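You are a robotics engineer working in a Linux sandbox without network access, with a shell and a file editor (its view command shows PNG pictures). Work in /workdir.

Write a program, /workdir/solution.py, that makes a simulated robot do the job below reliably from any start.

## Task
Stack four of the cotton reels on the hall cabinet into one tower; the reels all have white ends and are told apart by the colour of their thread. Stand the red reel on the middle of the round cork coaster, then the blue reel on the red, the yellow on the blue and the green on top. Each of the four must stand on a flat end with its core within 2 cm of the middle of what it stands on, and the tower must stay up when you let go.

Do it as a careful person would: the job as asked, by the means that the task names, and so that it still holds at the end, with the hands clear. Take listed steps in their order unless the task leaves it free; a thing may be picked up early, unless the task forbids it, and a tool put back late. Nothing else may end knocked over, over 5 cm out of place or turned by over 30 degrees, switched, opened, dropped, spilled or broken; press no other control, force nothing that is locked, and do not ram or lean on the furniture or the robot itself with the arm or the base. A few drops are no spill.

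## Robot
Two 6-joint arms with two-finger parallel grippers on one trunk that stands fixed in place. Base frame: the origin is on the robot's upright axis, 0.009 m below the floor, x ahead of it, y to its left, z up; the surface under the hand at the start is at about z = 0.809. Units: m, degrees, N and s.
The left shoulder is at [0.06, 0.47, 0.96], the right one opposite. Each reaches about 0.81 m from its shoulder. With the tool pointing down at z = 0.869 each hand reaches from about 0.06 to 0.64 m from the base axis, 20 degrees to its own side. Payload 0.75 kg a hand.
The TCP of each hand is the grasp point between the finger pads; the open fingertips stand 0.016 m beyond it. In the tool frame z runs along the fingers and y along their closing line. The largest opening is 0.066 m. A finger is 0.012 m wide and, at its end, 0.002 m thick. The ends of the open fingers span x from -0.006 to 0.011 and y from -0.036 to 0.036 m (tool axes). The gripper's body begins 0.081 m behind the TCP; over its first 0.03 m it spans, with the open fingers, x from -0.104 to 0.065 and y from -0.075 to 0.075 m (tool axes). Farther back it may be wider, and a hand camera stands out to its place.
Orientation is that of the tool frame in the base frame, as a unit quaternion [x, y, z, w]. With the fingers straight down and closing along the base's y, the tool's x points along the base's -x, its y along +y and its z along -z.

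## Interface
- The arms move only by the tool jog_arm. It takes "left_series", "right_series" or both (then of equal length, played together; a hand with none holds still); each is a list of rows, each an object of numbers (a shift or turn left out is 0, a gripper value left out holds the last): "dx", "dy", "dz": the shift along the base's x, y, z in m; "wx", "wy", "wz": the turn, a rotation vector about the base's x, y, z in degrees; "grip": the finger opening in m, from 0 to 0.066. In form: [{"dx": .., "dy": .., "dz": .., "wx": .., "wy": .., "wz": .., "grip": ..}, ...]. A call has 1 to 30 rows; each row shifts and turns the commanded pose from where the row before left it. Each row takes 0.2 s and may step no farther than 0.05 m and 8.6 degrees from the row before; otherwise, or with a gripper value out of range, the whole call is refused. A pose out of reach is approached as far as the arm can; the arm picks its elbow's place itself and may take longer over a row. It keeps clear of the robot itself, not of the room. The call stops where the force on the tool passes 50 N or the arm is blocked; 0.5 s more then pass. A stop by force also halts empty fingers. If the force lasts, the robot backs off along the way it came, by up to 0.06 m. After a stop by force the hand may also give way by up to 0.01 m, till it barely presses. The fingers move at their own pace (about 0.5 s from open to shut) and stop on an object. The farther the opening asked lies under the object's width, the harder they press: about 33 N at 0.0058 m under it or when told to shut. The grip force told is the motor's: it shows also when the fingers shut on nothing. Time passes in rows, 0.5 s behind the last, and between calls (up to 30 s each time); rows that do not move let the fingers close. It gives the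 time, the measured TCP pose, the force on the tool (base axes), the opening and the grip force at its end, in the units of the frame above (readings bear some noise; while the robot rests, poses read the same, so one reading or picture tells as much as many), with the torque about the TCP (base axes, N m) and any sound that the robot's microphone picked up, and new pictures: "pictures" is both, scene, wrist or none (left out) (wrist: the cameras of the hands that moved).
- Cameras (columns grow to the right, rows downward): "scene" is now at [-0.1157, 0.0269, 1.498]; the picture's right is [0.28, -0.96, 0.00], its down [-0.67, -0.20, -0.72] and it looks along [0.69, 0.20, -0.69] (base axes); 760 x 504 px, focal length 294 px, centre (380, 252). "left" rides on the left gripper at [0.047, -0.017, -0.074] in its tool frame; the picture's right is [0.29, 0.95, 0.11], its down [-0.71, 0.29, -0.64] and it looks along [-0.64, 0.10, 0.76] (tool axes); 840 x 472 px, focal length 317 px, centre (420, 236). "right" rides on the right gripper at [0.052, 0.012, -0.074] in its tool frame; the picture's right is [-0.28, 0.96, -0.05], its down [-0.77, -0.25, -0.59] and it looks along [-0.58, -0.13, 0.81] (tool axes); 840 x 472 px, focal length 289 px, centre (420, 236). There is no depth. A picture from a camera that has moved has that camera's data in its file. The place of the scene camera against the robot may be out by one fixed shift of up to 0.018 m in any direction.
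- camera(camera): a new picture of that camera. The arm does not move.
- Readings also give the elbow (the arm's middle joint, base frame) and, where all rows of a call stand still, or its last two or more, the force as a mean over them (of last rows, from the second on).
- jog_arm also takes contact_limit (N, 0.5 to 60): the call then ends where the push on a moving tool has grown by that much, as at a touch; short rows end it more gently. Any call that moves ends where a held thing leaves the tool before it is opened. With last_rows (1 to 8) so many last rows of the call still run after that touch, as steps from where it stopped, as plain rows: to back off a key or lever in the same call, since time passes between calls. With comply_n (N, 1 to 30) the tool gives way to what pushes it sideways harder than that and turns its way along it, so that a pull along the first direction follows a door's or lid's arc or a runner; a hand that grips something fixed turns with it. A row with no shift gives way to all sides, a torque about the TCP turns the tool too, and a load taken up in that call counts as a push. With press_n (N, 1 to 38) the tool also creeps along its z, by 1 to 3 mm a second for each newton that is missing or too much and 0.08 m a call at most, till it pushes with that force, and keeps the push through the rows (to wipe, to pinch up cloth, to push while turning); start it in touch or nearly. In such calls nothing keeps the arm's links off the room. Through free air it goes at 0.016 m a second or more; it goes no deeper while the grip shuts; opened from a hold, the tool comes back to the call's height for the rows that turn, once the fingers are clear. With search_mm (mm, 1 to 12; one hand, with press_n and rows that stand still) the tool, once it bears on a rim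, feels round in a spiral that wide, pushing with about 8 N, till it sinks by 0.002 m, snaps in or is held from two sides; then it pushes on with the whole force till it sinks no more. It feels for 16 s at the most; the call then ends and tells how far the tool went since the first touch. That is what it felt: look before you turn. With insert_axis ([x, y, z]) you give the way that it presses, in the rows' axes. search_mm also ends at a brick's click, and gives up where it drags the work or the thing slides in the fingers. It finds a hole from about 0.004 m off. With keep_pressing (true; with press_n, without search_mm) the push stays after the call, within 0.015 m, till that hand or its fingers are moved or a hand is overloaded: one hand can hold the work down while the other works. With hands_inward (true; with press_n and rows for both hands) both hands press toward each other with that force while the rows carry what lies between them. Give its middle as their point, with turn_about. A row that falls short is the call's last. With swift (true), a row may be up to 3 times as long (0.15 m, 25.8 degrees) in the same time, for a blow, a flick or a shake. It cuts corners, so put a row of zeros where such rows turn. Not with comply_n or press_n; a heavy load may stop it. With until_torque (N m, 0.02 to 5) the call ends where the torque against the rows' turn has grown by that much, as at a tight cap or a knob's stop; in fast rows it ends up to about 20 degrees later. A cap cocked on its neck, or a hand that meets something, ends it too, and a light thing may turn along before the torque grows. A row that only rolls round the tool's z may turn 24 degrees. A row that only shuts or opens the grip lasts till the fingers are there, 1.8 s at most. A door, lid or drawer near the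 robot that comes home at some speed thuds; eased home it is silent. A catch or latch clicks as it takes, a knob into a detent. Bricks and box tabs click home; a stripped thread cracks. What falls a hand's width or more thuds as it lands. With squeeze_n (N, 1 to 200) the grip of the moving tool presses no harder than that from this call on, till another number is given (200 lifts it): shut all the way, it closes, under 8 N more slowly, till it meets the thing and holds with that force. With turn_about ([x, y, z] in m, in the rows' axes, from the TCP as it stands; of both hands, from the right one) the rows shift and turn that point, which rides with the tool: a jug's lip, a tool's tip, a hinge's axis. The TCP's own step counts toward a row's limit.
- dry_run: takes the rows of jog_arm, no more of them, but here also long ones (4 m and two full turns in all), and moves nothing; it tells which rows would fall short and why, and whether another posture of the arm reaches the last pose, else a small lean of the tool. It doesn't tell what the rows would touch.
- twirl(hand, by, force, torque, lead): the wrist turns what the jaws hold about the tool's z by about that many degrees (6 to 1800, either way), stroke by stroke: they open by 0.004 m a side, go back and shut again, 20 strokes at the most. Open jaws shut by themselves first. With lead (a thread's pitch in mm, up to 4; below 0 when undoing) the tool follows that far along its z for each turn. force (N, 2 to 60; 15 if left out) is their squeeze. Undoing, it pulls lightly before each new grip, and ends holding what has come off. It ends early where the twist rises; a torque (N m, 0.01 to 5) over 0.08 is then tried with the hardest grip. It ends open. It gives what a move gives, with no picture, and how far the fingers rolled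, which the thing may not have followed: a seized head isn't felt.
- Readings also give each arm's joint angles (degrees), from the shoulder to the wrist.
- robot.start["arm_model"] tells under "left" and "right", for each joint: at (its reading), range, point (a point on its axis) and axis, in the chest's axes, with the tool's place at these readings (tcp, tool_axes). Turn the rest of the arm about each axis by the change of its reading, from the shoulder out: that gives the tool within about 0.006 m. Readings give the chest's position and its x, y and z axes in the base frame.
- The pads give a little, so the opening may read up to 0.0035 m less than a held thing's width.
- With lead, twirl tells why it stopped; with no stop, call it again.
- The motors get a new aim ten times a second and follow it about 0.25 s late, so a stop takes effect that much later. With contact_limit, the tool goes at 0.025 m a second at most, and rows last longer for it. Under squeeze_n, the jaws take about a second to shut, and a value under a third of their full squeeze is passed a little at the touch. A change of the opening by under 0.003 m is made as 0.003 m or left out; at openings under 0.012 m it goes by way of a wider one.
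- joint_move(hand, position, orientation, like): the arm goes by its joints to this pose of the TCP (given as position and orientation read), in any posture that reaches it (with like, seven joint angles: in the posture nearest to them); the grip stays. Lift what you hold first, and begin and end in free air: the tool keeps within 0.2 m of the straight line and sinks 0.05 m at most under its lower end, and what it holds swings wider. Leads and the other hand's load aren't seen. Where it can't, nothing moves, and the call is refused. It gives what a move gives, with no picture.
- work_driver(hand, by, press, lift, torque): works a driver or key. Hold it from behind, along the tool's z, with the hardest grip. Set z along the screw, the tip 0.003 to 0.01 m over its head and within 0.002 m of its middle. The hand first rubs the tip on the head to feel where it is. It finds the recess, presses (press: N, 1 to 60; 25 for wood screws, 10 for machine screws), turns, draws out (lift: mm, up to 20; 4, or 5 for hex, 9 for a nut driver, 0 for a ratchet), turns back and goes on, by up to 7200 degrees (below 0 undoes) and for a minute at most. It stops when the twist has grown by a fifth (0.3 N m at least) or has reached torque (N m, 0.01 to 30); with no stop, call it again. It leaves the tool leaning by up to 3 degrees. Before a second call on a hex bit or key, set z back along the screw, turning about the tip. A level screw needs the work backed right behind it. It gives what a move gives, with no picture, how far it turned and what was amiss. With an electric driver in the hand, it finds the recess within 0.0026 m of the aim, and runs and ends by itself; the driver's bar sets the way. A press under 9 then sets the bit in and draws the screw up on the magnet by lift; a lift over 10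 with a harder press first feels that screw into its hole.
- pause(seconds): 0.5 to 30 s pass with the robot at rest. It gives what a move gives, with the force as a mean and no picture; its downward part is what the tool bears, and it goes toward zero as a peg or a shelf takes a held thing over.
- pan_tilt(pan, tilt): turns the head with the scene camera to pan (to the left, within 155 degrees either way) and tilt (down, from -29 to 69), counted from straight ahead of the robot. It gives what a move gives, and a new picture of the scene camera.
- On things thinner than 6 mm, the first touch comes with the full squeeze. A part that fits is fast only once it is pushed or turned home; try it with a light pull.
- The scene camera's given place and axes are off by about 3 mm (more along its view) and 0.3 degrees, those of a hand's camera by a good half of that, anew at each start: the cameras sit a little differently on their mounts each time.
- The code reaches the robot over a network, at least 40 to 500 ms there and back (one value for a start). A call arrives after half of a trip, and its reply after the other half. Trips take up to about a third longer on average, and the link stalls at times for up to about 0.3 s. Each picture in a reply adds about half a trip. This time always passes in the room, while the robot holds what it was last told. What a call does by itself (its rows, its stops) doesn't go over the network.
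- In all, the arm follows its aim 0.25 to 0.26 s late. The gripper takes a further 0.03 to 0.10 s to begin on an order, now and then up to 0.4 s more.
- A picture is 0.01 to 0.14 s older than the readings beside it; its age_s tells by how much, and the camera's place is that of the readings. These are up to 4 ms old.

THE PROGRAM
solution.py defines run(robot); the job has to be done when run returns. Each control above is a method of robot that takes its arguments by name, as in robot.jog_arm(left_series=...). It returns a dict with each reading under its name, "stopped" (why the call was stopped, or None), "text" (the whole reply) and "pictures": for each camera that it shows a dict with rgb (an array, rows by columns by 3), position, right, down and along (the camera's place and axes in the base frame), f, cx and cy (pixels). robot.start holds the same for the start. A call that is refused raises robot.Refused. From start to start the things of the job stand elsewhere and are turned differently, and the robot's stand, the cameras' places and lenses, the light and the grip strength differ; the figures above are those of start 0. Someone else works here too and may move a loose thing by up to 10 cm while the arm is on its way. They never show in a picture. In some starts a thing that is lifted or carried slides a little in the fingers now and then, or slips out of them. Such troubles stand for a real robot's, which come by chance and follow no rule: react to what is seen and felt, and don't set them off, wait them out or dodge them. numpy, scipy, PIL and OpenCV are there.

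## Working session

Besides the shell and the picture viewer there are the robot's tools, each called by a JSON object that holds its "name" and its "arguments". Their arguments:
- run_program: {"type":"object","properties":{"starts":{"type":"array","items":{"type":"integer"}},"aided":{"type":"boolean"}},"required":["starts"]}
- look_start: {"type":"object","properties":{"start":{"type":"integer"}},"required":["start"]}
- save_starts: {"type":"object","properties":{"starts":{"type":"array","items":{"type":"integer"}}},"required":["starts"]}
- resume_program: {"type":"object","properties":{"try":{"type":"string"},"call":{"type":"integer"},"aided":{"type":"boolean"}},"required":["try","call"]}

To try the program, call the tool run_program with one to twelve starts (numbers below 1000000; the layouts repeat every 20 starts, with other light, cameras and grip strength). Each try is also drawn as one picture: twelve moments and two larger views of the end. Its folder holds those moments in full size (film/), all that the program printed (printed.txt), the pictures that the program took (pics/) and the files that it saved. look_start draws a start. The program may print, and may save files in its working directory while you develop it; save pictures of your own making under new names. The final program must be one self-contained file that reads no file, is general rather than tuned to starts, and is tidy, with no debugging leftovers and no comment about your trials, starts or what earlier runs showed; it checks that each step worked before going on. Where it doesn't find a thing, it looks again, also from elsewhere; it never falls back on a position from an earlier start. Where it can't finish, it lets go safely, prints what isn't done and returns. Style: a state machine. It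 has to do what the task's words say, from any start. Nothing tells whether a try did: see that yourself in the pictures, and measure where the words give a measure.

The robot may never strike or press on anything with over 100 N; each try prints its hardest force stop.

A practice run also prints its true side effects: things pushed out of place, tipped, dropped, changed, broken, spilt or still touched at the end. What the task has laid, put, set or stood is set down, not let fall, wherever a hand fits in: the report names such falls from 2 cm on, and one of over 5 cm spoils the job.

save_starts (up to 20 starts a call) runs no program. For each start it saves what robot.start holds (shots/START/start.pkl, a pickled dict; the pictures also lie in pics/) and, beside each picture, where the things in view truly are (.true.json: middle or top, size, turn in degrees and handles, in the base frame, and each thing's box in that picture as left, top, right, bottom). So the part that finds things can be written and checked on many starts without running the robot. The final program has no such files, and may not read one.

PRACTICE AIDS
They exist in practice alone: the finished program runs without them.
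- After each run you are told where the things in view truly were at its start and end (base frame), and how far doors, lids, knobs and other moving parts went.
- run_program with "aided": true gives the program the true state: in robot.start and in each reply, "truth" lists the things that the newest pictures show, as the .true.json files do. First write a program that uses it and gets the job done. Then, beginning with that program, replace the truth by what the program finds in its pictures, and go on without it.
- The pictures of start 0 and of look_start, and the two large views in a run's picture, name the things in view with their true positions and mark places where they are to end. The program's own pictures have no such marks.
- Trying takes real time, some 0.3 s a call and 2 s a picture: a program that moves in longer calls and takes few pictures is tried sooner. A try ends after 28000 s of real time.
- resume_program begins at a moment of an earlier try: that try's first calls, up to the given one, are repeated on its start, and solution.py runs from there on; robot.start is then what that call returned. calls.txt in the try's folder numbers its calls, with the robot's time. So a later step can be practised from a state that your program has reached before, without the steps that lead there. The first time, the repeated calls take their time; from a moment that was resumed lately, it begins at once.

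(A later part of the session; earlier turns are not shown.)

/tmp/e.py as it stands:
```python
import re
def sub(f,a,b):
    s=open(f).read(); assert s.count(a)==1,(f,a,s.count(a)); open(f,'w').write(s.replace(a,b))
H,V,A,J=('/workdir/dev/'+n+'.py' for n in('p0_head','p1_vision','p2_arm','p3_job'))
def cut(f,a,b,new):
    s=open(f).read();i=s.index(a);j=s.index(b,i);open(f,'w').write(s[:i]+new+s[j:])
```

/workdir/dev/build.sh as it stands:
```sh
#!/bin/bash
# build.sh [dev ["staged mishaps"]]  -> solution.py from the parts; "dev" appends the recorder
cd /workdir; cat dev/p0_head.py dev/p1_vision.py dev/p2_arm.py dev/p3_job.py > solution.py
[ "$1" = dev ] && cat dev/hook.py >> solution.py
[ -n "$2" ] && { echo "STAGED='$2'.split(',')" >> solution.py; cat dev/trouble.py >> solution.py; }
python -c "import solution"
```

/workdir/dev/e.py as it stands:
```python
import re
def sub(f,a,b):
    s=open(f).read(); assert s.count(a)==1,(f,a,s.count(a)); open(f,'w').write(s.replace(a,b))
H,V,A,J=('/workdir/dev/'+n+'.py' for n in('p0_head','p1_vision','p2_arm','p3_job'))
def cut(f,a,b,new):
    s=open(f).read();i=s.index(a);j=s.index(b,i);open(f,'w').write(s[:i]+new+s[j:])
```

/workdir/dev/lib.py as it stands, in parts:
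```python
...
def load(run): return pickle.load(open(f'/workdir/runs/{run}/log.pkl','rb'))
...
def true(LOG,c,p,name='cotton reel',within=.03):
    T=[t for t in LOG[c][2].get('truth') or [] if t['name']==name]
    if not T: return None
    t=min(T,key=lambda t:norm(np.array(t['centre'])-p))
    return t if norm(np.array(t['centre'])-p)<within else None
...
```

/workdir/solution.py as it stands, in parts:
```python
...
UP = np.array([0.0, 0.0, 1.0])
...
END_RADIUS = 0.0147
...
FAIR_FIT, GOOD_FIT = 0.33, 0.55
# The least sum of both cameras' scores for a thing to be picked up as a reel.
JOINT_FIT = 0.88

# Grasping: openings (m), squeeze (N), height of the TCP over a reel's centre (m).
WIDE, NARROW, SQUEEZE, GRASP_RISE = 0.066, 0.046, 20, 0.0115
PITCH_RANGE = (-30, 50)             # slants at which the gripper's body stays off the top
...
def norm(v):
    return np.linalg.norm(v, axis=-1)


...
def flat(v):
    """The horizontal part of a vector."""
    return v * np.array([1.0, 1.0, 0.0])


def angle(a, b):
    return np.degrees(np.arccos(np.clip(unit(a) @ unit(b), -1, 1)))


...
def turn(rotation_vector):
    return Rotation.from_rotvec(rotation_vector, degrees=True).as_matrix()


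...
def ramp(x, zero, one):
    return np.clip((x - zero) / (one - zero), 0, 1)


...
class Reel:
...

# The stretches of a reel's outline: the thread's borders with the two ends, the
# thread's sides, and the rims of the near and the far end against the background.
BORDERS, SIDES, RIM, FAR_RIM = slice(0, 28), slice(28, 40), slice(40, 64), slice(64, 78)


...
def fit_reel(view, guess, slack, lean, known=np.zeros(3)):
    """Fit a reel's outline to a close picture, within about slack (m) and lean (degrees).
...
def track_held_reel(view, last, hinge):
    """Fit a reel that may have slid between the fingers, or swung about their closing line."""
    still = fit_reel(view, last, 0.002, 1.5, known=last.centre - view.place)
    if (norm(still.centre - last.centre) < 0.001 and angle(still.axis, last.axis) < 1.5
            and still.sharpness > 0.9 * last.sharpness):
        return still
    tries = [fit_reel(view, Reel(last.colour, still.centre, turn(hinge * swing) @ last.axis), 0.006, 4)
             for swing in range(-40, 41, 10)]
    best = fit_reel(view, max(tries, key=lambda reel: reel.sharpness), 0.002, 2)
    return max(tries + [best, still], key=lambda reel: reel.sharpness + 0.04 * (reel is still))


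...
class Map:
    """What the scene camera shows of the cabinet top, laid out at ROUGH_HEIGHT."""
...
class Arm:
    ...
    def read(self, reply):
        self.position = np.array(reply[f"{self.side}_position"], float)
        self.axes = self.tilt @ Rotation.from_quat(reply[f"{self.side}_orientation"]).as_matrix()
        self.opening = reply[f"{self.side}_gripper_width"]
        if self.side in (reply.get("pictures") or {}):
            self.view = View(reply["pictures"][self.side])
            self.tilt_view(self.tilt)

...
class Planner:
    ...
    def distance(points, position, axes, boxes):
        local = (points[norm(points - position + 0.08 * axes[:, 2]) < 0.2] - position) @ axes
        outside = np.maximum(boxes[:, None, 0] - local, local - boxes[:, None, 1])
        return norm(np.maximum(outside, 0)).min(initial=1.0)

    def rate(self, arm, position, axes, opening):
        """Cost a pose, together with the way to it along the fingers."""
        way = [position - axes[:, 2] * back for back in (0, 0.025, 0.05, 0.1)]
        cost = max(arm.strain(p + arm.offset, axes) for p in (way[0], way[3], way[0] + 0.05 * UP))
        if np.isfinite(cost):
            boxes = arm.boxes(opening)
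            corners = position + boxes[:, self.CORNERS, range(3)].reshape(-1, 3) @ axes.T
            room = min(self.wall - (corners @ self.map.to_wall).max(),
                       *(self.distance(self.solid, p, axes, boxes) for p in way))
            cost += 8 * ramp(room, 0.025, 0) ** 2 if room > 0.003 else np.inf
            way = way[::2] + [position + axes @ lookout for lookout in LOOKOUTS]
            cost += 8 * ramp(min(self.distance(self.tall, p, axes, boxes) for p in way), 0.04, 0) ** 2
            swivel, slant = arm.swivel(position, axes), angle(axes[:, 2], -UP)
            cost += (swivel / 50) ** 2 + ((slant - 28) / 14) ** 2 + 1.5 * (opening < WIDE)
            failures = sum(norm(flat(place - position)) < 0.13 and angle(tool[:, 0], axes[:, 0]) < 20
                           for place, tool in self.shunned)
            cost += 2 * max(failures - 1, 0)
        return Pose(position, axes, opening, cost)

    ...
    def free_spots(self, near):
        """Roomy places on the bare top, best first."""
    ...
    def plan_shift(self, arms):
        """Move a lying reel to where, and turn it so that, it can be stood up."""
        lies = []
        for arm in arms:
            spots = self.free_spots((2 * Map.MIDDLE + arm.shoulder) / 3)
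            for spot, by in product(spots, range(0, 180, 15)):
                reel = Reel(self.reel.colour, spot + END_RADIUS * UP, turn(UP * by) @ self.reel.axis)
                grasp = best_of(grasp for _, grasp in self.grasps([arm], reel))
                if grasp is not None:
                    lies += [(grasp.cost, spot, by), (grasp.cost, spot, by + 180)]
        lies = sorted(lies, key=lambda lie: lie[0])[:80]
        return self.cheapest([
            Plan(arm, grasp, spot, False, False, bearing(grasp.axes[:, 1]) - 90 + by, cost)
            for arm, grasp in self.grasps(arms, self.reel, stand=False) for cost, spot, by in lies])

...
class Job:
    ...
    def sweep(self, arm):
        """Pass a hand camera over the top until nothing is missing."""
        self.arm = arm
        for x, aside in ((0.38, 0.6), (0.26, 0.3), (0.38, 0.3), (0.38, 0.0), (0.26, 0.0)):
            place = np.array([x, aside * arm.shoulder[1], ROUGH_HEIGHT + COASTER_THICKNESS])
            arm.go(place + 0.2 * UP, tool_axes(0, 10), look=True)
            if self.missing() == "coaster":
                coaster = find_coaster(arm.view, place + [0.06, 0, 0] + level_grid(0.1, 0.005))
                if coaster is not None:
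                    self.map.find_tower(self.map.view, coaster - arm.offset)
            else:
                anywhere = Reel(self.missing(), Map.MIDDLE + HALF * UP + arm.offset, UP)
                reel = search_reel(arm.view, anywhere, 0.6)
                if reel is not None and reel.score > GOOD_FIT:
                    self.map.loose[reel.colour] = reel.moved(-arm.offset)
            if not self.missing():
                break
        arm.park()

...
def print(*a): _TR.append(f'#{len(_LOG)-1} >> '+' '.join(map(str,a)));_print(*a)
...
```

View /tmp/a.png

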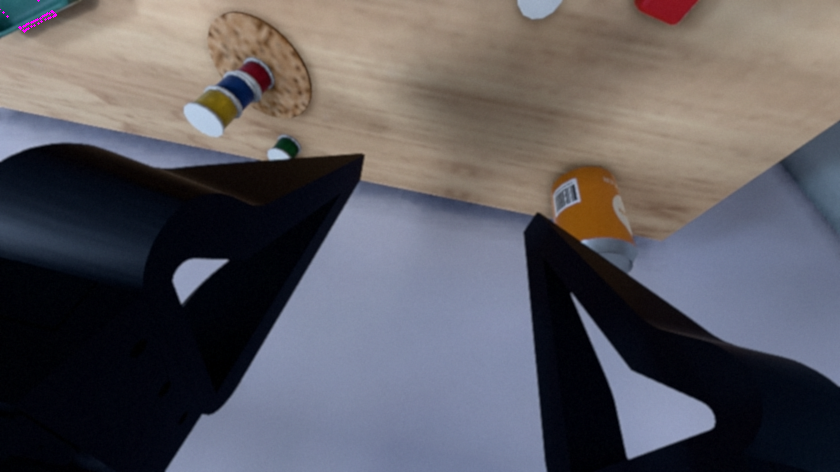

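```bash
cd /workdir && cat > /tmp/ed15.py <<'E'
from e import *
sub(J,'''if reel is not None and reel.score > GOOD_FIT:''','''if reel is not None and reel.score > GOOD_FIT and reel.sharpness > WHOLE_OUTLINE:''')
sub(H,'''JOINT_FIT = 0.88
''','''JOINT_FIT = 0.88
# A sharpness that an outline reaches only when most of it is in the picture.
WHOLE_OUTLINE = 1.2
''')
E
cd /tmp && python ed15.py && cd /workdir && dev/build.sh && mkdir -p dev/bak4 && cp dev/p?_*.py dev/bak4/ && wc -l solution.py && awk 'length>101{print FILENAME": "FNR": "length}' solution.py; python -m pyflakes solution.py 2>&1 | head; python - <<'E'
import re,ast
s=open('solution.py').read();t=ast.parse(s)
names={n.name for n in ast.walk(t) if isinstance(n,(ast.FunctionDef,ast.ClassDef))}|{n.id for n in ast.walk(t) if isinstance(n,ast.Name)}|{n.attr for n in ast.walk(t) if isinstance(n,ast.Attribute) and isinstance(n.ctx,ast.Store)}
print('used once:',sorted(n for n in names if len(re.findall(r'\b'+n+r'\b',s))<2))
print(re.findall(r'.*(?:truth|open\(|pickle|staged|debug|trial).*',s))
E
```

```text
1412 solution.py
solution.py: 383: 103
solution.py: 820: 102
solution.py: 896: 104
python3.13: No module named pyflakes
used once: ['Exception', 'FAR_RIM', 'carry', 'check', 'dict', 'getattr', 'give_up', 'int', 'make_room', 'property', 'put_down', 'recover', 'refind', 'reversed', 'str', 'survey', 'withdraw']
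[]
```

```bash
cd /workdir && sed -n '383p;820p;896p' solution.py && cat > /tmp/ed16.py <<'E'
from e import *
sub(V,'''# The stretches of a reel's outline: the thread's borders with the two ends, the
# thread's sides, and the rims of the near and the far end against the background.
BORDERS, SIDES, RIM, FAR_RIM = slice(0, 28), slice(28, 40), slice(40, 64), slice(64, 78)
''','''# The stretches of a reel's outline: the thread's borders with the two ends, the
# thread's sides, and the rim of the near end. The rim of the far end follows them.
BORDERS, SIDES, RIM = slice(0, 28), slice(28, 40), slice(40, 64)
''')
sub(V,'''    tries = [fit_reel(view, Reel(last.colour, still.centre, turn(hinge * swing) @ last.axis), 0.006, 4)
''','''    tries = [fit_reel(view, replace(still, axis=turn(hinge * swing) @ last.axis), 0.006, 4)
''')
sub(A,'''            failures = sum(norm(flat(place - position)) < 0.13 and angle(tool[:, 0], axes[:, 0]) < 20
                           for place, tool in self.shunned)
''','''            failures = sum(angle(tool[:, 0], axes[:, 0]) < 20 for place, tool in self.shunned
                           if norm(flat(place - position)) < 0.13)
''')
sub(A,'''            cost += 8 * ramp(min(self.distance(self.tall, p, axes, boxes) for p in way), 0.04, 0) ** 2
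''','''            room = min(self.distance(self.tall, p, axes, boxes) for p in way)
            cost += 8 * ramp(room, 0.04, 0) ** 2
''')
sub(A,'''                reel = Reel(self.reel.colour, spot + END_RADIUS * UP, turn(UP * by) @ self.reel.axis)
''','''                axis = turn(UP * by) @ self.reel.axis
                reel = Reel(self.reel.colour, spot + END_RADIUS * UP, axis)
''')
E
cd /tmp && python ed16.py; cd /workdir && dev/build.sh && awk 'length>100{print FNR": "length": "$0}' solution.py; sed -n 18,62p solution.py
```

```text
    tries = [fit_reel(view, Reel(last.colour, still.centre, turn(hinge * swing) @ last.axis), 0.006, 4)
            cost += 8 * ramp(min(self.distance(self.tall, p, axes, boxes) for p in way), 0.04, 0) ** 2
        goals = [(spot, False) for spot in self.free_spots(Map.MIDDLE if upright else self.reel.centre)]
897: 104:         goals = [(spot, False) for spot in self.free_spots(Map.MIDDLE if upright else self.reel.centre)]

ORDER = ("red", "blue", "yellow", "green")
HANDS = ("left", "right")
UP = np.array([0.0, 0.0, 1.0])
RING = np.array([[np.cos(a), np.sin(a), 0] for a in np.radians(range(0, 360, 5))])

# Sizes of the things, m.
REEL_HEIGHT = 0.030
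HALF = REEL_HEIGHT / 2
END_RADIUS = 0.0147
END_THICKNESS = 0.003
THREAD_RADIUS = 0.0135
COASTER_RADIUS = 0.05
COASTER_THICKNESS = 0.006
ROUGH_HEIGHT = 0.80     # plane of the scene camera's map; the hand cameras measure the real one

# Colours are log ratios (red against cyan, green against blue), balanced on the wood.
WOOD = np.array([0.30, 0.24])
WOOD_HUE = 38
GAUDY = 1.2             # a saturation that neither wood nor cork reaches
# Thread: hue and its tolerance in degrees; the saturation where it begins to count, and in full.
THREADS = {"red": (-3, 25, 0.25, 0.9), "blue": (219, 27, 0.2, 0.75),
           "yellow": (56, 12, 0.5, 0.9), "green": (140, 38, 0.2, 0.75)}
# Least scores of a reel's outline in the scene camera: on the tower, and anywhere else.
TOWER_FIT, FAR_FIT = 0.19, 0.3
# The same in a hand camera: fair, and beyond doubt.
FAIR_FIT, GOOD_FIT = 0.33, 0.55
# The least sum of both cameras' scores for a thing to be picked up as a reel.
JOINT_FIT = 0.88
# A sharpness that an outline reaches only when most of it is in the picture.
WHOLE_OUTLINE = 1.2

# Grasping: openings (m), squeeze (N), height of the TCP over a reel's centre (m).
WIDE, NARROW, SQUEEZE, GRASP_RISE = 0.066, 0.046, 20, 0.0115
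PITCH_RANGE = (-30, 50)             # slants at which the gripper's body stays off the top
SWIVELS = np.arange(-105, 106, 15)  # turns away from the line from the shoulder
LOOKOUTS = ((0.02, 0, -0.11), (0.07, 0, -0.17))     # from a grasp, in the tool frame
SAFE_LEAN = 27                      # a reel let go at this lean settles on its end
WALL_GAP = 0.01                     # between the cabinet and the wall

# Least forward lean of each upper arm, degrees: a boiler hangs just behind the left shoulder.
ARM_LEAN = {"left": 9, "right": -20}

RANDOM = np.random.default_rng(0)
```

```bash
cd /workdir && cat > /tmp/ed17.py <<'E'
from e import *
sub(A,'''        goals = [(spot, False) for spot in self.free_spots(Map.MIDDLE if upright else self.reel.centre)]
''','''        spots = self.free_spots(Map.MIDDLE if upright else self.reel.centre)
        goals = [(spot, False) for spot in spots]
''')
E
cd /tmp && python ed17.py; cd /workdir && dev/build.sh && cp dev/p?_*.py dev/bak4/ && awk 'length>100' solution.py; tail -4 solution.py; md5sum solution.py; python - <<'E'
import json,glob,collections
c=collections.Counter()
for f in glob.glob('shots/*/pics/000_scene.true.json'):
    for t in json.load(open(f))['things']:
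        if t['name'] in('cotton reel','coaster'): c[t['name'],tuple(t['size'])]+=1
print(c)
E
```

```text
def run(robot):
    Job(robot).run()
b4efa466110dc71e6f8ac36929b041c4  solution.py
Counter({('cotton reel', (0.03, 0.03, 0.03)): 400, ('coaster', (0.1, 0.1, 0.006)): 80})
```

{"name": "run_program", "arguments": {"starts": [51230,73451,128772,240913,366534,481155,592776,703397,814018,925639]}}

```text
start 51230: the program ran to its end; ended at 220 s after 110 calls; force stops 0; side effects: none; picture: runs/026_start51230/film.png
truly, at the start (base frame, m): cotton reel middle [0.337, -0.052, 0.809], turned -118.0 degrees; coaster middle [0.418, 0.1, 0.797], turned 90.0 degrees; cotton reel middle [0.512, 0.063, 0.809], turned 146.0 degrees; cotton reel middle [0.279, 0.124, 0.809], turned -175.0 degrees; cotton reel middle [0.467, 0.23, 0.809], turned 2.0 degrees; key bowl middle [0.455, -0.245, 0.809], turned 107.0 degrees; cotton reel middle [0.316, 0.317, 0.809], turned 94.0 degrees; meter key middle [0.27, 0.422, 0.803], turned 163.0 degrees; top hall cabinet drawer middle [0.352, 0.099, 0.629], slid to 0.0 (shut 0.0, open 0.208); first aid cabinet door middle [0.438, 0.253, 1.523], turned to 0.0 degrees (shut 0.0, open 105.0)
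truly, at the end (base frame, m): cotton reel middle [0.418, 0.099, 0.815], turned -118.0 degrees; coaster middle [0.418, 0.1, 0.797], turned 90.0 degrees; cotton reel middle [0.42, 0.098, 0.845], turned 111.0 degrees; cotton reel middle [0.417, 0.097, 0.875], turned -132.0 degrees; cotton reel middle [0.414, 0.099, 0.905], turned -14.0 degrees; cotton reel middle [0.316, 0.317, 0.809], turned 94.0 degrees; meter key middle [0.27, 0.422, 0.803], turned 163.0 degrees; key bowl middle [0.455, -0.245, 0.809], turned 107.0 degrees; room thermostat dial middle [0.577, -0.338, 1.324], turned to 60.0 degrees (shut 0.0, open 240.0)
truly, parts that move: top hall cabinet drawer slides from 0 (shut) to 208 (open) mm: 0 at the start, 0 to 0 on the way, 0 at the end; first aid cabinet door turns from 0 (shut) to 105 (open) degrees: 0 at the start, 0 to 0 on the way, 0 at the end; room thermostat dial turns from 0 (shut) to 240 (open) degrees: 60 at the start, 60 to 60 on the way, 60 at the end; right hall cabinet door turns from 0 (shut) to 108 (open) degrees: 0 at the start, 0 to 0 on the way, 0 at the end
The red reel stands, 3 mm from the middle.
The blue reel stands, 3 mm from the middle.
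The yellow reel stands, 3 mm from the middle.
The green reel stands, 5 mm from the middle.
Done: the tower stands on the coaster, red, blue, yellow, green.

start 73451: the program ran to its end; ended at 262 s after 119 calls; force stops 0; side effects: none; picture: runs/026_start73451/film.png
truly, at the start (base frame, m): cotton reel middle [0.326, -0.163, 0.812], turned -155.0 degrees; coaster middle [0.51, 0.015, 0.8], turned -168.0 degrees; cotton reel middle [0.398, -0.119, 0.812], turned -1.0 degrees; cotton reel middle [0.31, 0.097, 0.812], turned 47.0 degrees; cotton reel middle [0.354, 0.167, 0.812], turned -106.0 degrees; cotton reel middle [0.33, 0.232, 0.812], turned 88.0 degrees; meter key middle [0.407, 0.32, 0.806], turned 65.0 degrees; key bowl middle [0.423, -0.294, 0.812], turned 37.0 degrees; top hall cabinet drawer middle [0.345, 0.012, 0.633], slid to 0.0 (shut 0.0, open 0.208)
truly, at the end (base frame, m): cotton reel middle [0.512, 0.015, 0.818], turned 159.0 degrees; coaster middle [0.511, 0.015, 0.8], turned -169.0 degrees; cotton reel middle [0.514, 0.014, 0.848], turned 15.0 degrees; cotton reel middle [0.515, 0.015, 0.878], turned 26.0 degrees; cotton reel middle [0.515, 0.015, 0.908], turned -141.0 degrees; meter key middle [0.407, 0.32, 0.806], turned 65.0 degrees; cotton reel middle [0.33, 0.232, 0.812], turned 88.0 degrees; key bowl middle [0.423, -0.294, 0.812], turned 37.0 degrees; room thermostat dial middle [0.527, -0.445, 1.327], turned to 60.0 degrees (shut 0.0, open 240.0)
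truly, parts that move: top hall cabinet drawer slides from 0 (shut) to 208 (open) mm: 0 at the start, 0 to 0 on the way, 0 at the end; room thermostat dial turns from 0 (shut) to 240 (open) degrees: 60 at the start, 60 to 60 on the way, 60 at the end; right hall cabinet door turns from 0 (shut) to 108 (open) degrees: 0 at the start, 0 to 0 on the way, 0 at the end; left hall cabinet door turns from 0 (shut) to 108 (open) degrees: 0 at the start, 0 to 0 on the way, 0 at the end
The red reel stands, 3 mm from the middle.
The blue reel stands, 3 mm from the middle.
The yellow reel stands, 2 mm from the middle.
The green reel stands, 1 mm from the middle.
Done: the tower stands on the coaster, red, blue, yellow, green.

start 128772: the program ran to its end; ended at 273 s after 110 calls; force stops 0; side effects: none; picture: runs/026_start128772/film.png
truly, at the start (base frame, m): cotton reel middle [0.311, -0.142, 0.811], turned -164.0 degrees; coaster middle [0.443, 0.036, 0.799], turned -61.0 degrees; cotton reel middle [0.453, -0.093, 0.811], turned 5.0 degrees; cotton reel middle [0.338, 0.166, 0.811], turned -99.0 degrees; cotton reel middle [0.442, 0.24, 0.811], turned 24.0 degrees; key bowl middle [0.436, -0.244, 0.811], turned 65.0 degrees; cotton reel middle [0.35, 0.257, 0.811], turned 87.0 degrees; top hall cabinet drawer middle [0.36, 0.036, 0.632], slid to 0.0 (shut 0.0, open 0.208); meter key middle [0.427, 0.372, 0.805], turned 159.0 degrees
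truly, at the end (base frame, m): cotton reel middle [0.446, 0.035, 0.817], turned -145.0 degrees; coaster middle [0.444, 0.037, 0.799], turned -61.0 degrees; cotton reel middle [0.446, 0.034, 0.847], turned -15.0 degrees; cotton reel middle [0.444, 0.034, 0.877], turned -69.0 degrees; cotton reel middle [0.443, 0.032, 0.907], turned 7.0 degrees; cotton reel middle [0.35, 0.257, 0.811], turned 87.0 degrees; meter key middle [0.427, 0.372, 0.805], turned 159.0 degrees; ale can middle [0.522, 0.429, 0.854], turned -66.0 degrees; key bowl middle [0.436, -0.244, 0.811], turned 65.0 degrees; room thermostat dial middle [0.532, -0.424, 1.326], turned to 60.0 degrees (shut 0.0, open 240.0)
truly, parts that move: top hall cabinet drawer slides from 0 (shut) to 208 (open) mm: 0 at the start, 0 to 0 on the way, 0 at the end; room thermostat dial turns from 0 (shut) to 240 (open) degrees: 60 at the start, 60 to 60 on the way, 60 at the end; right hall cabinet door turns from 0 (shut) to 108 (open) degrees: 0 at the start, 0 to 0 on the way, 0 at the end; left hall cabinet door turns from 0 (shut) to 108 (open) degrees: 0 at the start, 0 to 0 on the way, 0 at the end
The red reel stands, 4 mm from the middle.
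The blue reel stands, 1 mm from the middle.
The yellow reel stands, 1 mm from the middle.
The green reel stands, 1 mm from the middle.
Done: the tower stands on the coaster, red, blue, yellow, green.

start 240913: the program ran to its end; ended at 243 s after 111 calls; force stops 0; side effects: none; picture: runs/026_start240913/film.png
truly, at the start (base frame, m): cotton reel middle [0.314, -0.064, 0.821], turned 47.0 degrees; coaster middle [0.478, 0.086, 0.809], turned 154.0 degrees; cotton reel middle [0.511, -0.036, 0.821], turned 80.0 degrees; cotton reel middle [0.348, 0.111, 0.821], turned 74.0 degrees; cotton reel middle [0.495, 0.289, 0.821], turned -105.0 degrees; key bowl middle [0.42, -0.149, 0.821], turned 115.0 degrees; cotton reel middle [0.358, 0.317, 0.821], turned 93.0 degrees; meter key middle [0.321, 0.404, 0.815], turned 84.0 degrees; top hall cabinet drawer middle [0.392, 0.098, 0.642], slid to 0.0 (shut 0.0, open 0.208); ginger beer can middle [0.519, 0.452, 0.863], turned 36.0 degrees
truly, at the end (base frame, m): cotton reel middle [0.481, 0.084, 0.827], turned 70.0 degrees; coaster middle [0.478, 0.086, 0.809], turned 154.0 degrees; cotton reel middle [0.483, 0.083, 0.857], turned 104.0 degrees; cotton reel middle [0.479, 0.086, 0.887], turned 85.0 degrees; cotton reel middle [0.477, 0.086, 0.917], turned -124.0 degrees; cotton reel middle [0.358, 0.317, 0.821], turned 93.0 degrees; meter key middle [0.321, 0.404, 0.815], turned 84.0 degrees; ginger beer can middle [0.519, 0.452, 0.863], turned 36.0 degrees; key bowl middle [0.42, -0.149, 0.821], turned 115.0 degrees
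truly, parts that move: top hall cabinet drawer slides from 0 (shut) to 208 (open) mm: 0 at the start, 0 to 0 on the way, 0 at the end; right hall cabinet door turns from 0 (shut) to 108 (open) degrees: 0 at the start, 0 to 0 on the way, 0 at the end
The red reel stands, 3 mm from the middle.
The blue reel stands, 2 mm from the middle.
The yellow reel stands, 7 mm from the middle.
The green reel stands, 1 mm from the middle.
Done: the tower stands on the coaster, red, blue, yellow, green.

start 366534: the program ran to its end; ended at 225 s after 107 calls; force stops 0; side effects: none; picture: runs/026_start366534/film.png
truly, at the start (base frame, m): cotton reel middle [0.304, -0.115, 0.823], turned -106.0 degrees; coaster middle [0.521, 0.024, 0.81], turned 159.0 degrees; cotton reel middle [0.512, -0.07, 0.823], turned -165.0 degrees; cotton reel middle [0.298, 0.074, 0.823], turned -70.0 degrees; cotton reel middle [0.403, 0.128, 0.823], turned -60.0 degrees; cotton reel middle [0.362, 0.251, 0.823], turned 88.0 degrees; key bowl middle [0.425, -0.341, 0.822], turned 52.0 degrees; meter key middle [0.4, 0.385, 0.816], turned 162.0 degrees; top hall cabinet drawer middle [0.378, 0.03, 0.643], slid to 0.0 (shut 0.0, open 0.208)
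truly, at the end (base frame, m): cotton reel middle [0.521, 0.025, 0.828], turned -82.0 degrees; coaster middle [0.521, 0.024, 0.81], turned 159.0 degrees; cotton reel middle [0.519, 0.023, 0.858], turned -142.0 degrees; cotton reel middle [0.52, 0.021, 0.888], turned -71.0 degrees; cotton reel middle [0.522, 0.02, 0.918], turned -91.0 degrees; cotton reel middle [0.362, 0.251, 0.823], turned 88.0 degrees; meter key middle [0.4, 0.385, 0.816], turned 162.0 degrees; key bowl middle [0.425, -0.341, 0.822], turned 52.0 degrees; room thermostat dial middle [0.562, -0.425, 1.338], turned to 60.0 degrees (shut 0.0, open 240.0)
truly, parts that move: top hall cabinet drawer slides from 0 (shut) to 208 (open) mm: 0 at the start, 0 to 0 on the way, 0 at the end; room thermostat dial turns from 0 (shut) to 240 (open) degrees: 60 at the start, 60 to 60 on the way, 60 at the end; right hall cabinet door turns from 0 (shut) to 108 (open) degrees: 0 at the start, 0 to 0 on the way, 0 at the end
The red reel stands, 0 mm from the middle.
The blue reel stands, 2 mm from the middle.
The yellow reel stands, 1 mm from the middle.
The green reel stands, 4 mm from the middle.
Done: the tower stands on the coaster, red, blue, yellow, green.

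start 481155: the program ran to its end; ended at 235 s after 109 calls; force stops 0; side effects: none; picture: runs/026_start481155/film.png
truly, at the start (base frame, m): cotton reel middle [0.341, -0.086, 0.821], turned 80.0 degrees; coaster middle [0.539, 0.042, 0.809], turned -51.0 degrees; cotton reel middle [0.401, 0.032, 0.821], turned 86.0 degrees; cotton reel middle [0.355, 0.175, 0.821], turned 107.0 degrees; cotton reel middle [0.469, 0.243, 0.821], turned 36.0 degrees; cotton reel middle [0.386, 0.271, 0.821], turned 84.0 degrees; meter key middle [0.431, 0.327, 0.815], turned 64.0 degrees; key bowl middle [0.456, -0.288, 0.821], turned 93.0 degrees; ball sleeve middle [0.574, 0.383, 0.874], turned 57.0 degrees; top hall cabinet drawer middle [0.387, 0.05, 0.642], slid to 0.0 (shut 0.0, open 0.208)
truly, at the end (base frame, m): cotton reel middle [0.539, 0.043, 0.827], turned 87.0 degrees; coaster middle [0.539, 0.042, 0.809], turned -51.0 degrees; cotton reel middle [0.541, 0.043, 0.857], turned 81.0 degrees; cotton reel middle [0.541, 0.043, 0.887], turned 64.0 degrees; cotton reel middle [0.539, 0.044, 0.917], turned -54.0 degrees; cotton reel middle [0.386, 0.271, 0.821], turned 84.0 degrees; meter key middle [0.431, 0.327, 0.815], turned 64.0 degrees; ball sleeve middle [0.574, 0.383, 0.874], turned 57.0 degrees; key bowl middle [0.456, -0.288, 0.821], turned 93.0 degrees
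truly, parts that move: top hall cabinet drawer slides from 0 (shut) to 208 (open) mm: 0 at the start, 0 to 0 on the way, 0 at the end; right hall cabinet door turns from 0 (shut) to 108 (open) degrees: 0 at the start, 0 to 0 on the way, 0 at the end; middle hall cabinet drawer slides from 0 (shut) to 208 (open) mm: 0 at the start, 0 to 0 on the way, 0 at the end; left hall cabinet door turns from 0 (shut) to 108 (open) degrees: 0 at the start, 0 to 0 on the way, 0 at the end
The red reel stands, 1 mm from the middle.
The blue reel stands, 3 mm from the middle.
The yellow reel stands, 1 mm from the middle.
The green reel stands, 1 mm from the middle.
Done: the tower stands on the coaster, red, blue, yellow, green.

start 592776: the program ran to its end; ended at 230 s after 110 calls; force stops 0; side effects: none; picture: runs/026_start592776/film.png
truly, at the start (base frame, m): cotton reel middle [0.379, -0.123, 0.81], turned 44.0 degrees; coaster middle [0.493, 0.04, 0.798], turned 89.0 degrees; cotton reel middle [0.535, -0.046, 0.81], turned 136.0 degrees; cotton reel middle [0.364, 0.061, 0.81], turned -72.0 degrees; cotton reel middle [0.454, 0.192, 0.81], turned 128.0 degrees; cotton reel middle [0.421, 0.262, 0.81], turned 89.0 degrees; meter key middle [0.408, 0.339, 0.804], turned 110.0 degrees; key bowl middle [0.471, -0.21, 0.81], turned 34.0 degrees; top hall cabinet drawer middle [0.438, 0.042, 0.631], slid to 0.0 (shut 0.0, open 0.208)
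truly, at the end (base frame, m): cotton reel middle [0.495, 0.041, 0.816], turned 58.0 degrees; coaster middle [0.493, 0.04, 0.798], turned 89.0 degrees; cotton reel middle [0.497, 0.042, 0.846], turned 129.0 degrees; cotton reel middle [0.498, 0.041, 0.876], turned -61.0 degrees; cotton reel middle [0.495, 0.043, 0.906], turned 150.0 degrees; cotton reel middle [0.421, 0.262, 0.81], turned 89.0 degrees; meter key middle [0.408, 0.339, 0.804], turned 110.0 degrees; key bowl middle [0.471, -0.21, 0.81], turned 34.0 degrees; room thermostat dial middle [0.625, -0.413, 1.325], turned to 60.0 degrees (shut 0.0, open 240.0)
truly, parts that move: top hall cabinet drawer slides from 0 (shut) to 208 (open) mm: 0 at the start, 0 to 0 on the way, 0 at the end; room thermostat dial turns from 0 (shut) to 240 (open) degrees: 60 at the start, 60 to 60 on the way, 60 at the end; right hall cabinet door turns from 0 (shut) to 108 (open) degrees: 0 at the start, 0 to 0 on the way, 0 at the end; middle hall cabinet drawer slides from 0 (shut) to 208 (open) mm: 0 at the start, 0 to 0 on the way, 0 at the end
The red reel stands, 2 mm from the middle.
The blue reel stands, 4 mm from the middle.
The yellow reel stands, 2 mm from the middle.
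The green reel stands, 5 mm from the middle.
Done: the tower stands on the coaster, red, blue, yellow, green.

start 703397: the program ran to its end; ended at 233 s after 111 calls; force stops 0; side effects: none; picture: runs/026_start703397/film.png
truly, at the start (base frame, m): cotton reel middle [0.311, -0.118, 0.82], turned -2.0 degrees; coaster middle [0.453, 0.03, 0.808], turned -130.0 degrees; cotton reel middle [0.389, -0.078, 0.82], turned 64.0 degrees; cotton reel middle [0.337, 0.168, 0.82], turned 94.0 degrees; cotton reel middle [0.43, 0.216, 0.82], turned -123.0 degrees; cotton reel middle [0.332, 0.259, 0.82], turned 92.0 degrees; key bowl middle [0.445, -0.318, 0.82], turned 111.0 degrees; meter key middle [0.359, 0.418, 0.814], turned 70.0 degrees; jar lid middle [0.486, 0.474, 0.896], turned -107.0 degrees; preserve jar middle [0.486, 0.474, 0.847], turned -107.0 degrees; top hall cabinet drawer middle [0.361, 0.04, 0.641], slid to 0.0 (shut 0.0, open 0.208)
truly, at the end (base frame, m): cotton reel middle [0.455, 0.031, 0.826], turned 17.0 degrees; coaster middle [0.453, 0.03, 0.808], turned -130.0 degrees; cotton reel middle [0.456, 0.032, 0.856], turned 66.0 degrees; cotton reel middle [0.454, 0.034, 0.886], turned 123.0 degrees; cotton reel middle [0.453, 0.035, 0.916], turned -136.0 degrees; cotton reel middle [0.332, 0.259, 0.82], turned 92.0 degrees; jar lid middle [0.486, 0.474, 0.896], turned -107.0 degrees; meter key middle [0.359, 0.418, 0.814], turned 70.0 degrees; key bowl middle [0.445, -0.318, 0.82], turned 111.0 degrees; preserve jar middle [0.486, 0.474, 0.847], turned -107.0 degrees; room thermostat dial middle [0.573, -0.404, 1.335], turned to 60.0 degrees (shut 0.0, open 240.0)
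truly, parts that move: top hall cabinet drawer slides from 0 (shut) to 208 (open) mm: 0 at the start, 0 to 0 on the way, 0 at the end; room thermostat dial turns from 0 (shut) to 240 (open) degrees: 60 at the start, 60 to 60 on the way, 60 at the end; right hall cabinet door turns from 0 (shut) to 108 (open) degrees: 0 at the start, 0 to 0 on the way, 0 at the end
The red reel stands, 3 mm from the middle.
The blue reel stands, 2 mm from the middle.
The yellow reel stands, 4 mm from the middle.
The green reel stands, 1 mm from the middle.
Done: the tower stands on the coaster, red, blue, yellow, green.

start 814018: the program ran to its end; ended at 265 s after 113 calls; force stops 0; side effects: none; picture: runs/026_start814018/film.png
truly, at the start (base frame, m): cotton reel middle [0.309, -0.14, 0.819], turned -78.0 degrees; coaster middle [0.461, -0.015, 0.807], turned -164.0 degrees; cotton reel middle [0.488, -0.127, 0.819], turned -29.0 degrees; cotton reel middle [0.3, 0.087, 0.819], turned -68.0 degrees; cotton reel middle [0.499, 0.122, 0.819], turned -71.0 degrees; cotton reel middle [0.354, 0.204, 0.819], turned 84.0 degrees; key bowl middle [0.392, -0.361, 0.819], turned 42.0 degrees; meter key middle [0.318, 0.301, 0.813], turned 91.0 degrees; top hall cabinet drawer middle [0.353, -0.017, 0.639], slid to 0.0 (shut 0.0, open 0.208); jar lid middle [0.563, 0.404, 0.895], turned -163.0 degrees; preserve jar middle [0.563, 0.404, 0.846], turned -163.0 degrees
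truly, at the end (base frame, m): cotton reel middle [0.462, -0.018, 0.825], turned -60.0 degrees; coaster middle [0.462, -0.017, 0.807], turned -164.0 degrees; cotton reel middle [0.462, -0.019, 0.855], turned -19.0 degrees; cotton reel middle [0.463, -0.017, 0.885], turned -88.0 degrees; cotton reel middle [0.464, -0.021, 0.915], turned -80.0 degrees; meter key middle [0.318, 0.301, 0.813], turned 91.0 degrees; cotton reel middle [0.354, 0.204, 0.819], turned 84.0 degrees; key bowl middle [0.392, -0.361, 0.819], turned 42.0 degrees; jar lid middle [0.563, 0.404, 0.895], turned -163.0 degrees; preserve jar middle [0.563, 0.404, 0.846], turned -163.0 degrees; room thermostat dial middle [0.504, -0.485, 1.334], turned to 60.0 degrees (shut 0.0, open 240.0)
truly, parts that move: top hall cabinet drawer slides from 0 (shut) to 208 (open) mm: 0 at the start, 0 to 0 on the way, 0 at the end; room thermostat dial turns from 0 (shut) to 240 (open) degrees: 60 at the start, 60 to 60 on the way, 60 at the end
The red reel stands, 2 mm from the middle.
The blue reel stands, 1 mm from the middle.
The yellow reel stands, 3 mm from the middle.
The green reel stands, 4 mm from the middle.
Done: the tower stands on the coaster, red, blue, yellow, green.

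start 925639: the program ran to its end; ended at 230 s after 111 calls; force stops 0; side effects: none; picture: runs/026_start925639/film.png
truly, at the start (base frame, m): cotton reel middle [0.309, -0.127, 0.824], turned -100.0 degrees; coaster middle [0.493, 0.021, 0.812], turned 58.0 degrees; cotton reel middle [0.375, -0.055, 0.824], turned -106.0 degrees; cotton reel middle [0.287, 0.098, 0.824], turned -97.0 degrees; cotton reel middle [0.403, 0.18, 0.824], turned 134.0 degrees; key bowl middle [0.426, -0.219, 0.824], turned 120.0 degrees; cotton reel middle [0.314, 0.25, 0.824], turned 89.0 degrees; meter key middle [0.34, 0.416, 0.818], turned 95.0 degrees; top hall cabinet drawer middle [0.334, 0.03, 0.645], slid to 0.0 (shut 0.0, open 0.208); jar lid middle [0.501, 0.458, 0.9], turned -144.0 degrees
truly, at the end (base frame, m): cotton reel middle [0.495, 0.023, 0.83], turned -94.0 degrees; coaster middle [0.494, 0.02, 0.812], turned 58.0 degrees; cotton reel middle [0.497, 0.022, 0.86], turned -94.0 degrees; cotton reel middle [0.497, 0.023, 0.89], turned -115.0 degrees; cotton reel middle [0.498, 0.028, 0.92], turned 175.0 degrees; cotton reel middle [0.314, 0.25, 0.824], turned 89.0 degrees; jar lid middle [0.501, 0.458, 0.9], turned -144.0 degrees; meter key middle [0.34, 0.416, 0.818], turned 95.0 degrees; preserve jar middle [0.501, 0.458, 0.851], turned -144.0 degrees; key bowl middle [0.426, -0.219, 0.824], turned 120.0 degrees; room thermostat dial middle [0.526, -0.423, 1.339], turned to 60.0 degrees (shut 0.0, open 240.0)
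truly, parts that move: top hall cabinet drawer slides from 0 (shut) to 208 (open) mm: 0 at the start, 0 to 0 on the way, 0 at the end; room thermostat dial turns from 0 (shut) to 240 (open) degrees: 60 at the start, 60 to 60 on the way, 60 at the end; right hall cabinet door turns from 0 (shut) to 108 (open) degrees: 0 at the start, 0 to 0 on the way, 0 at the end
The red reel stands, 2 mm from the middle.
The blue reel stands, 3 mm from the middle.
The yellow reel stands, 3 mm from the middle.
The green reel stands, 3 mm from the middle.
Done: the tower stands on the coaster, red, blue, yellow, green.
```

```bash
cd /workdir && md5sum solution.py && wc -l solution.py && ls runs | tail -12 && ls runs/026_start925639
```

```text
b4efa466110dc71e6f8ac36929b041c4  solution.py
1415 solution.py
025_start312
025_start313
026_start128772
026_start240913
026_start366534
026_start481155
026_start51230
026_start592776
026_start703397
026_start73451
026_start814018
026_start925639
calls.txt
film
film.png
pics
printed.txt
solution.py
```

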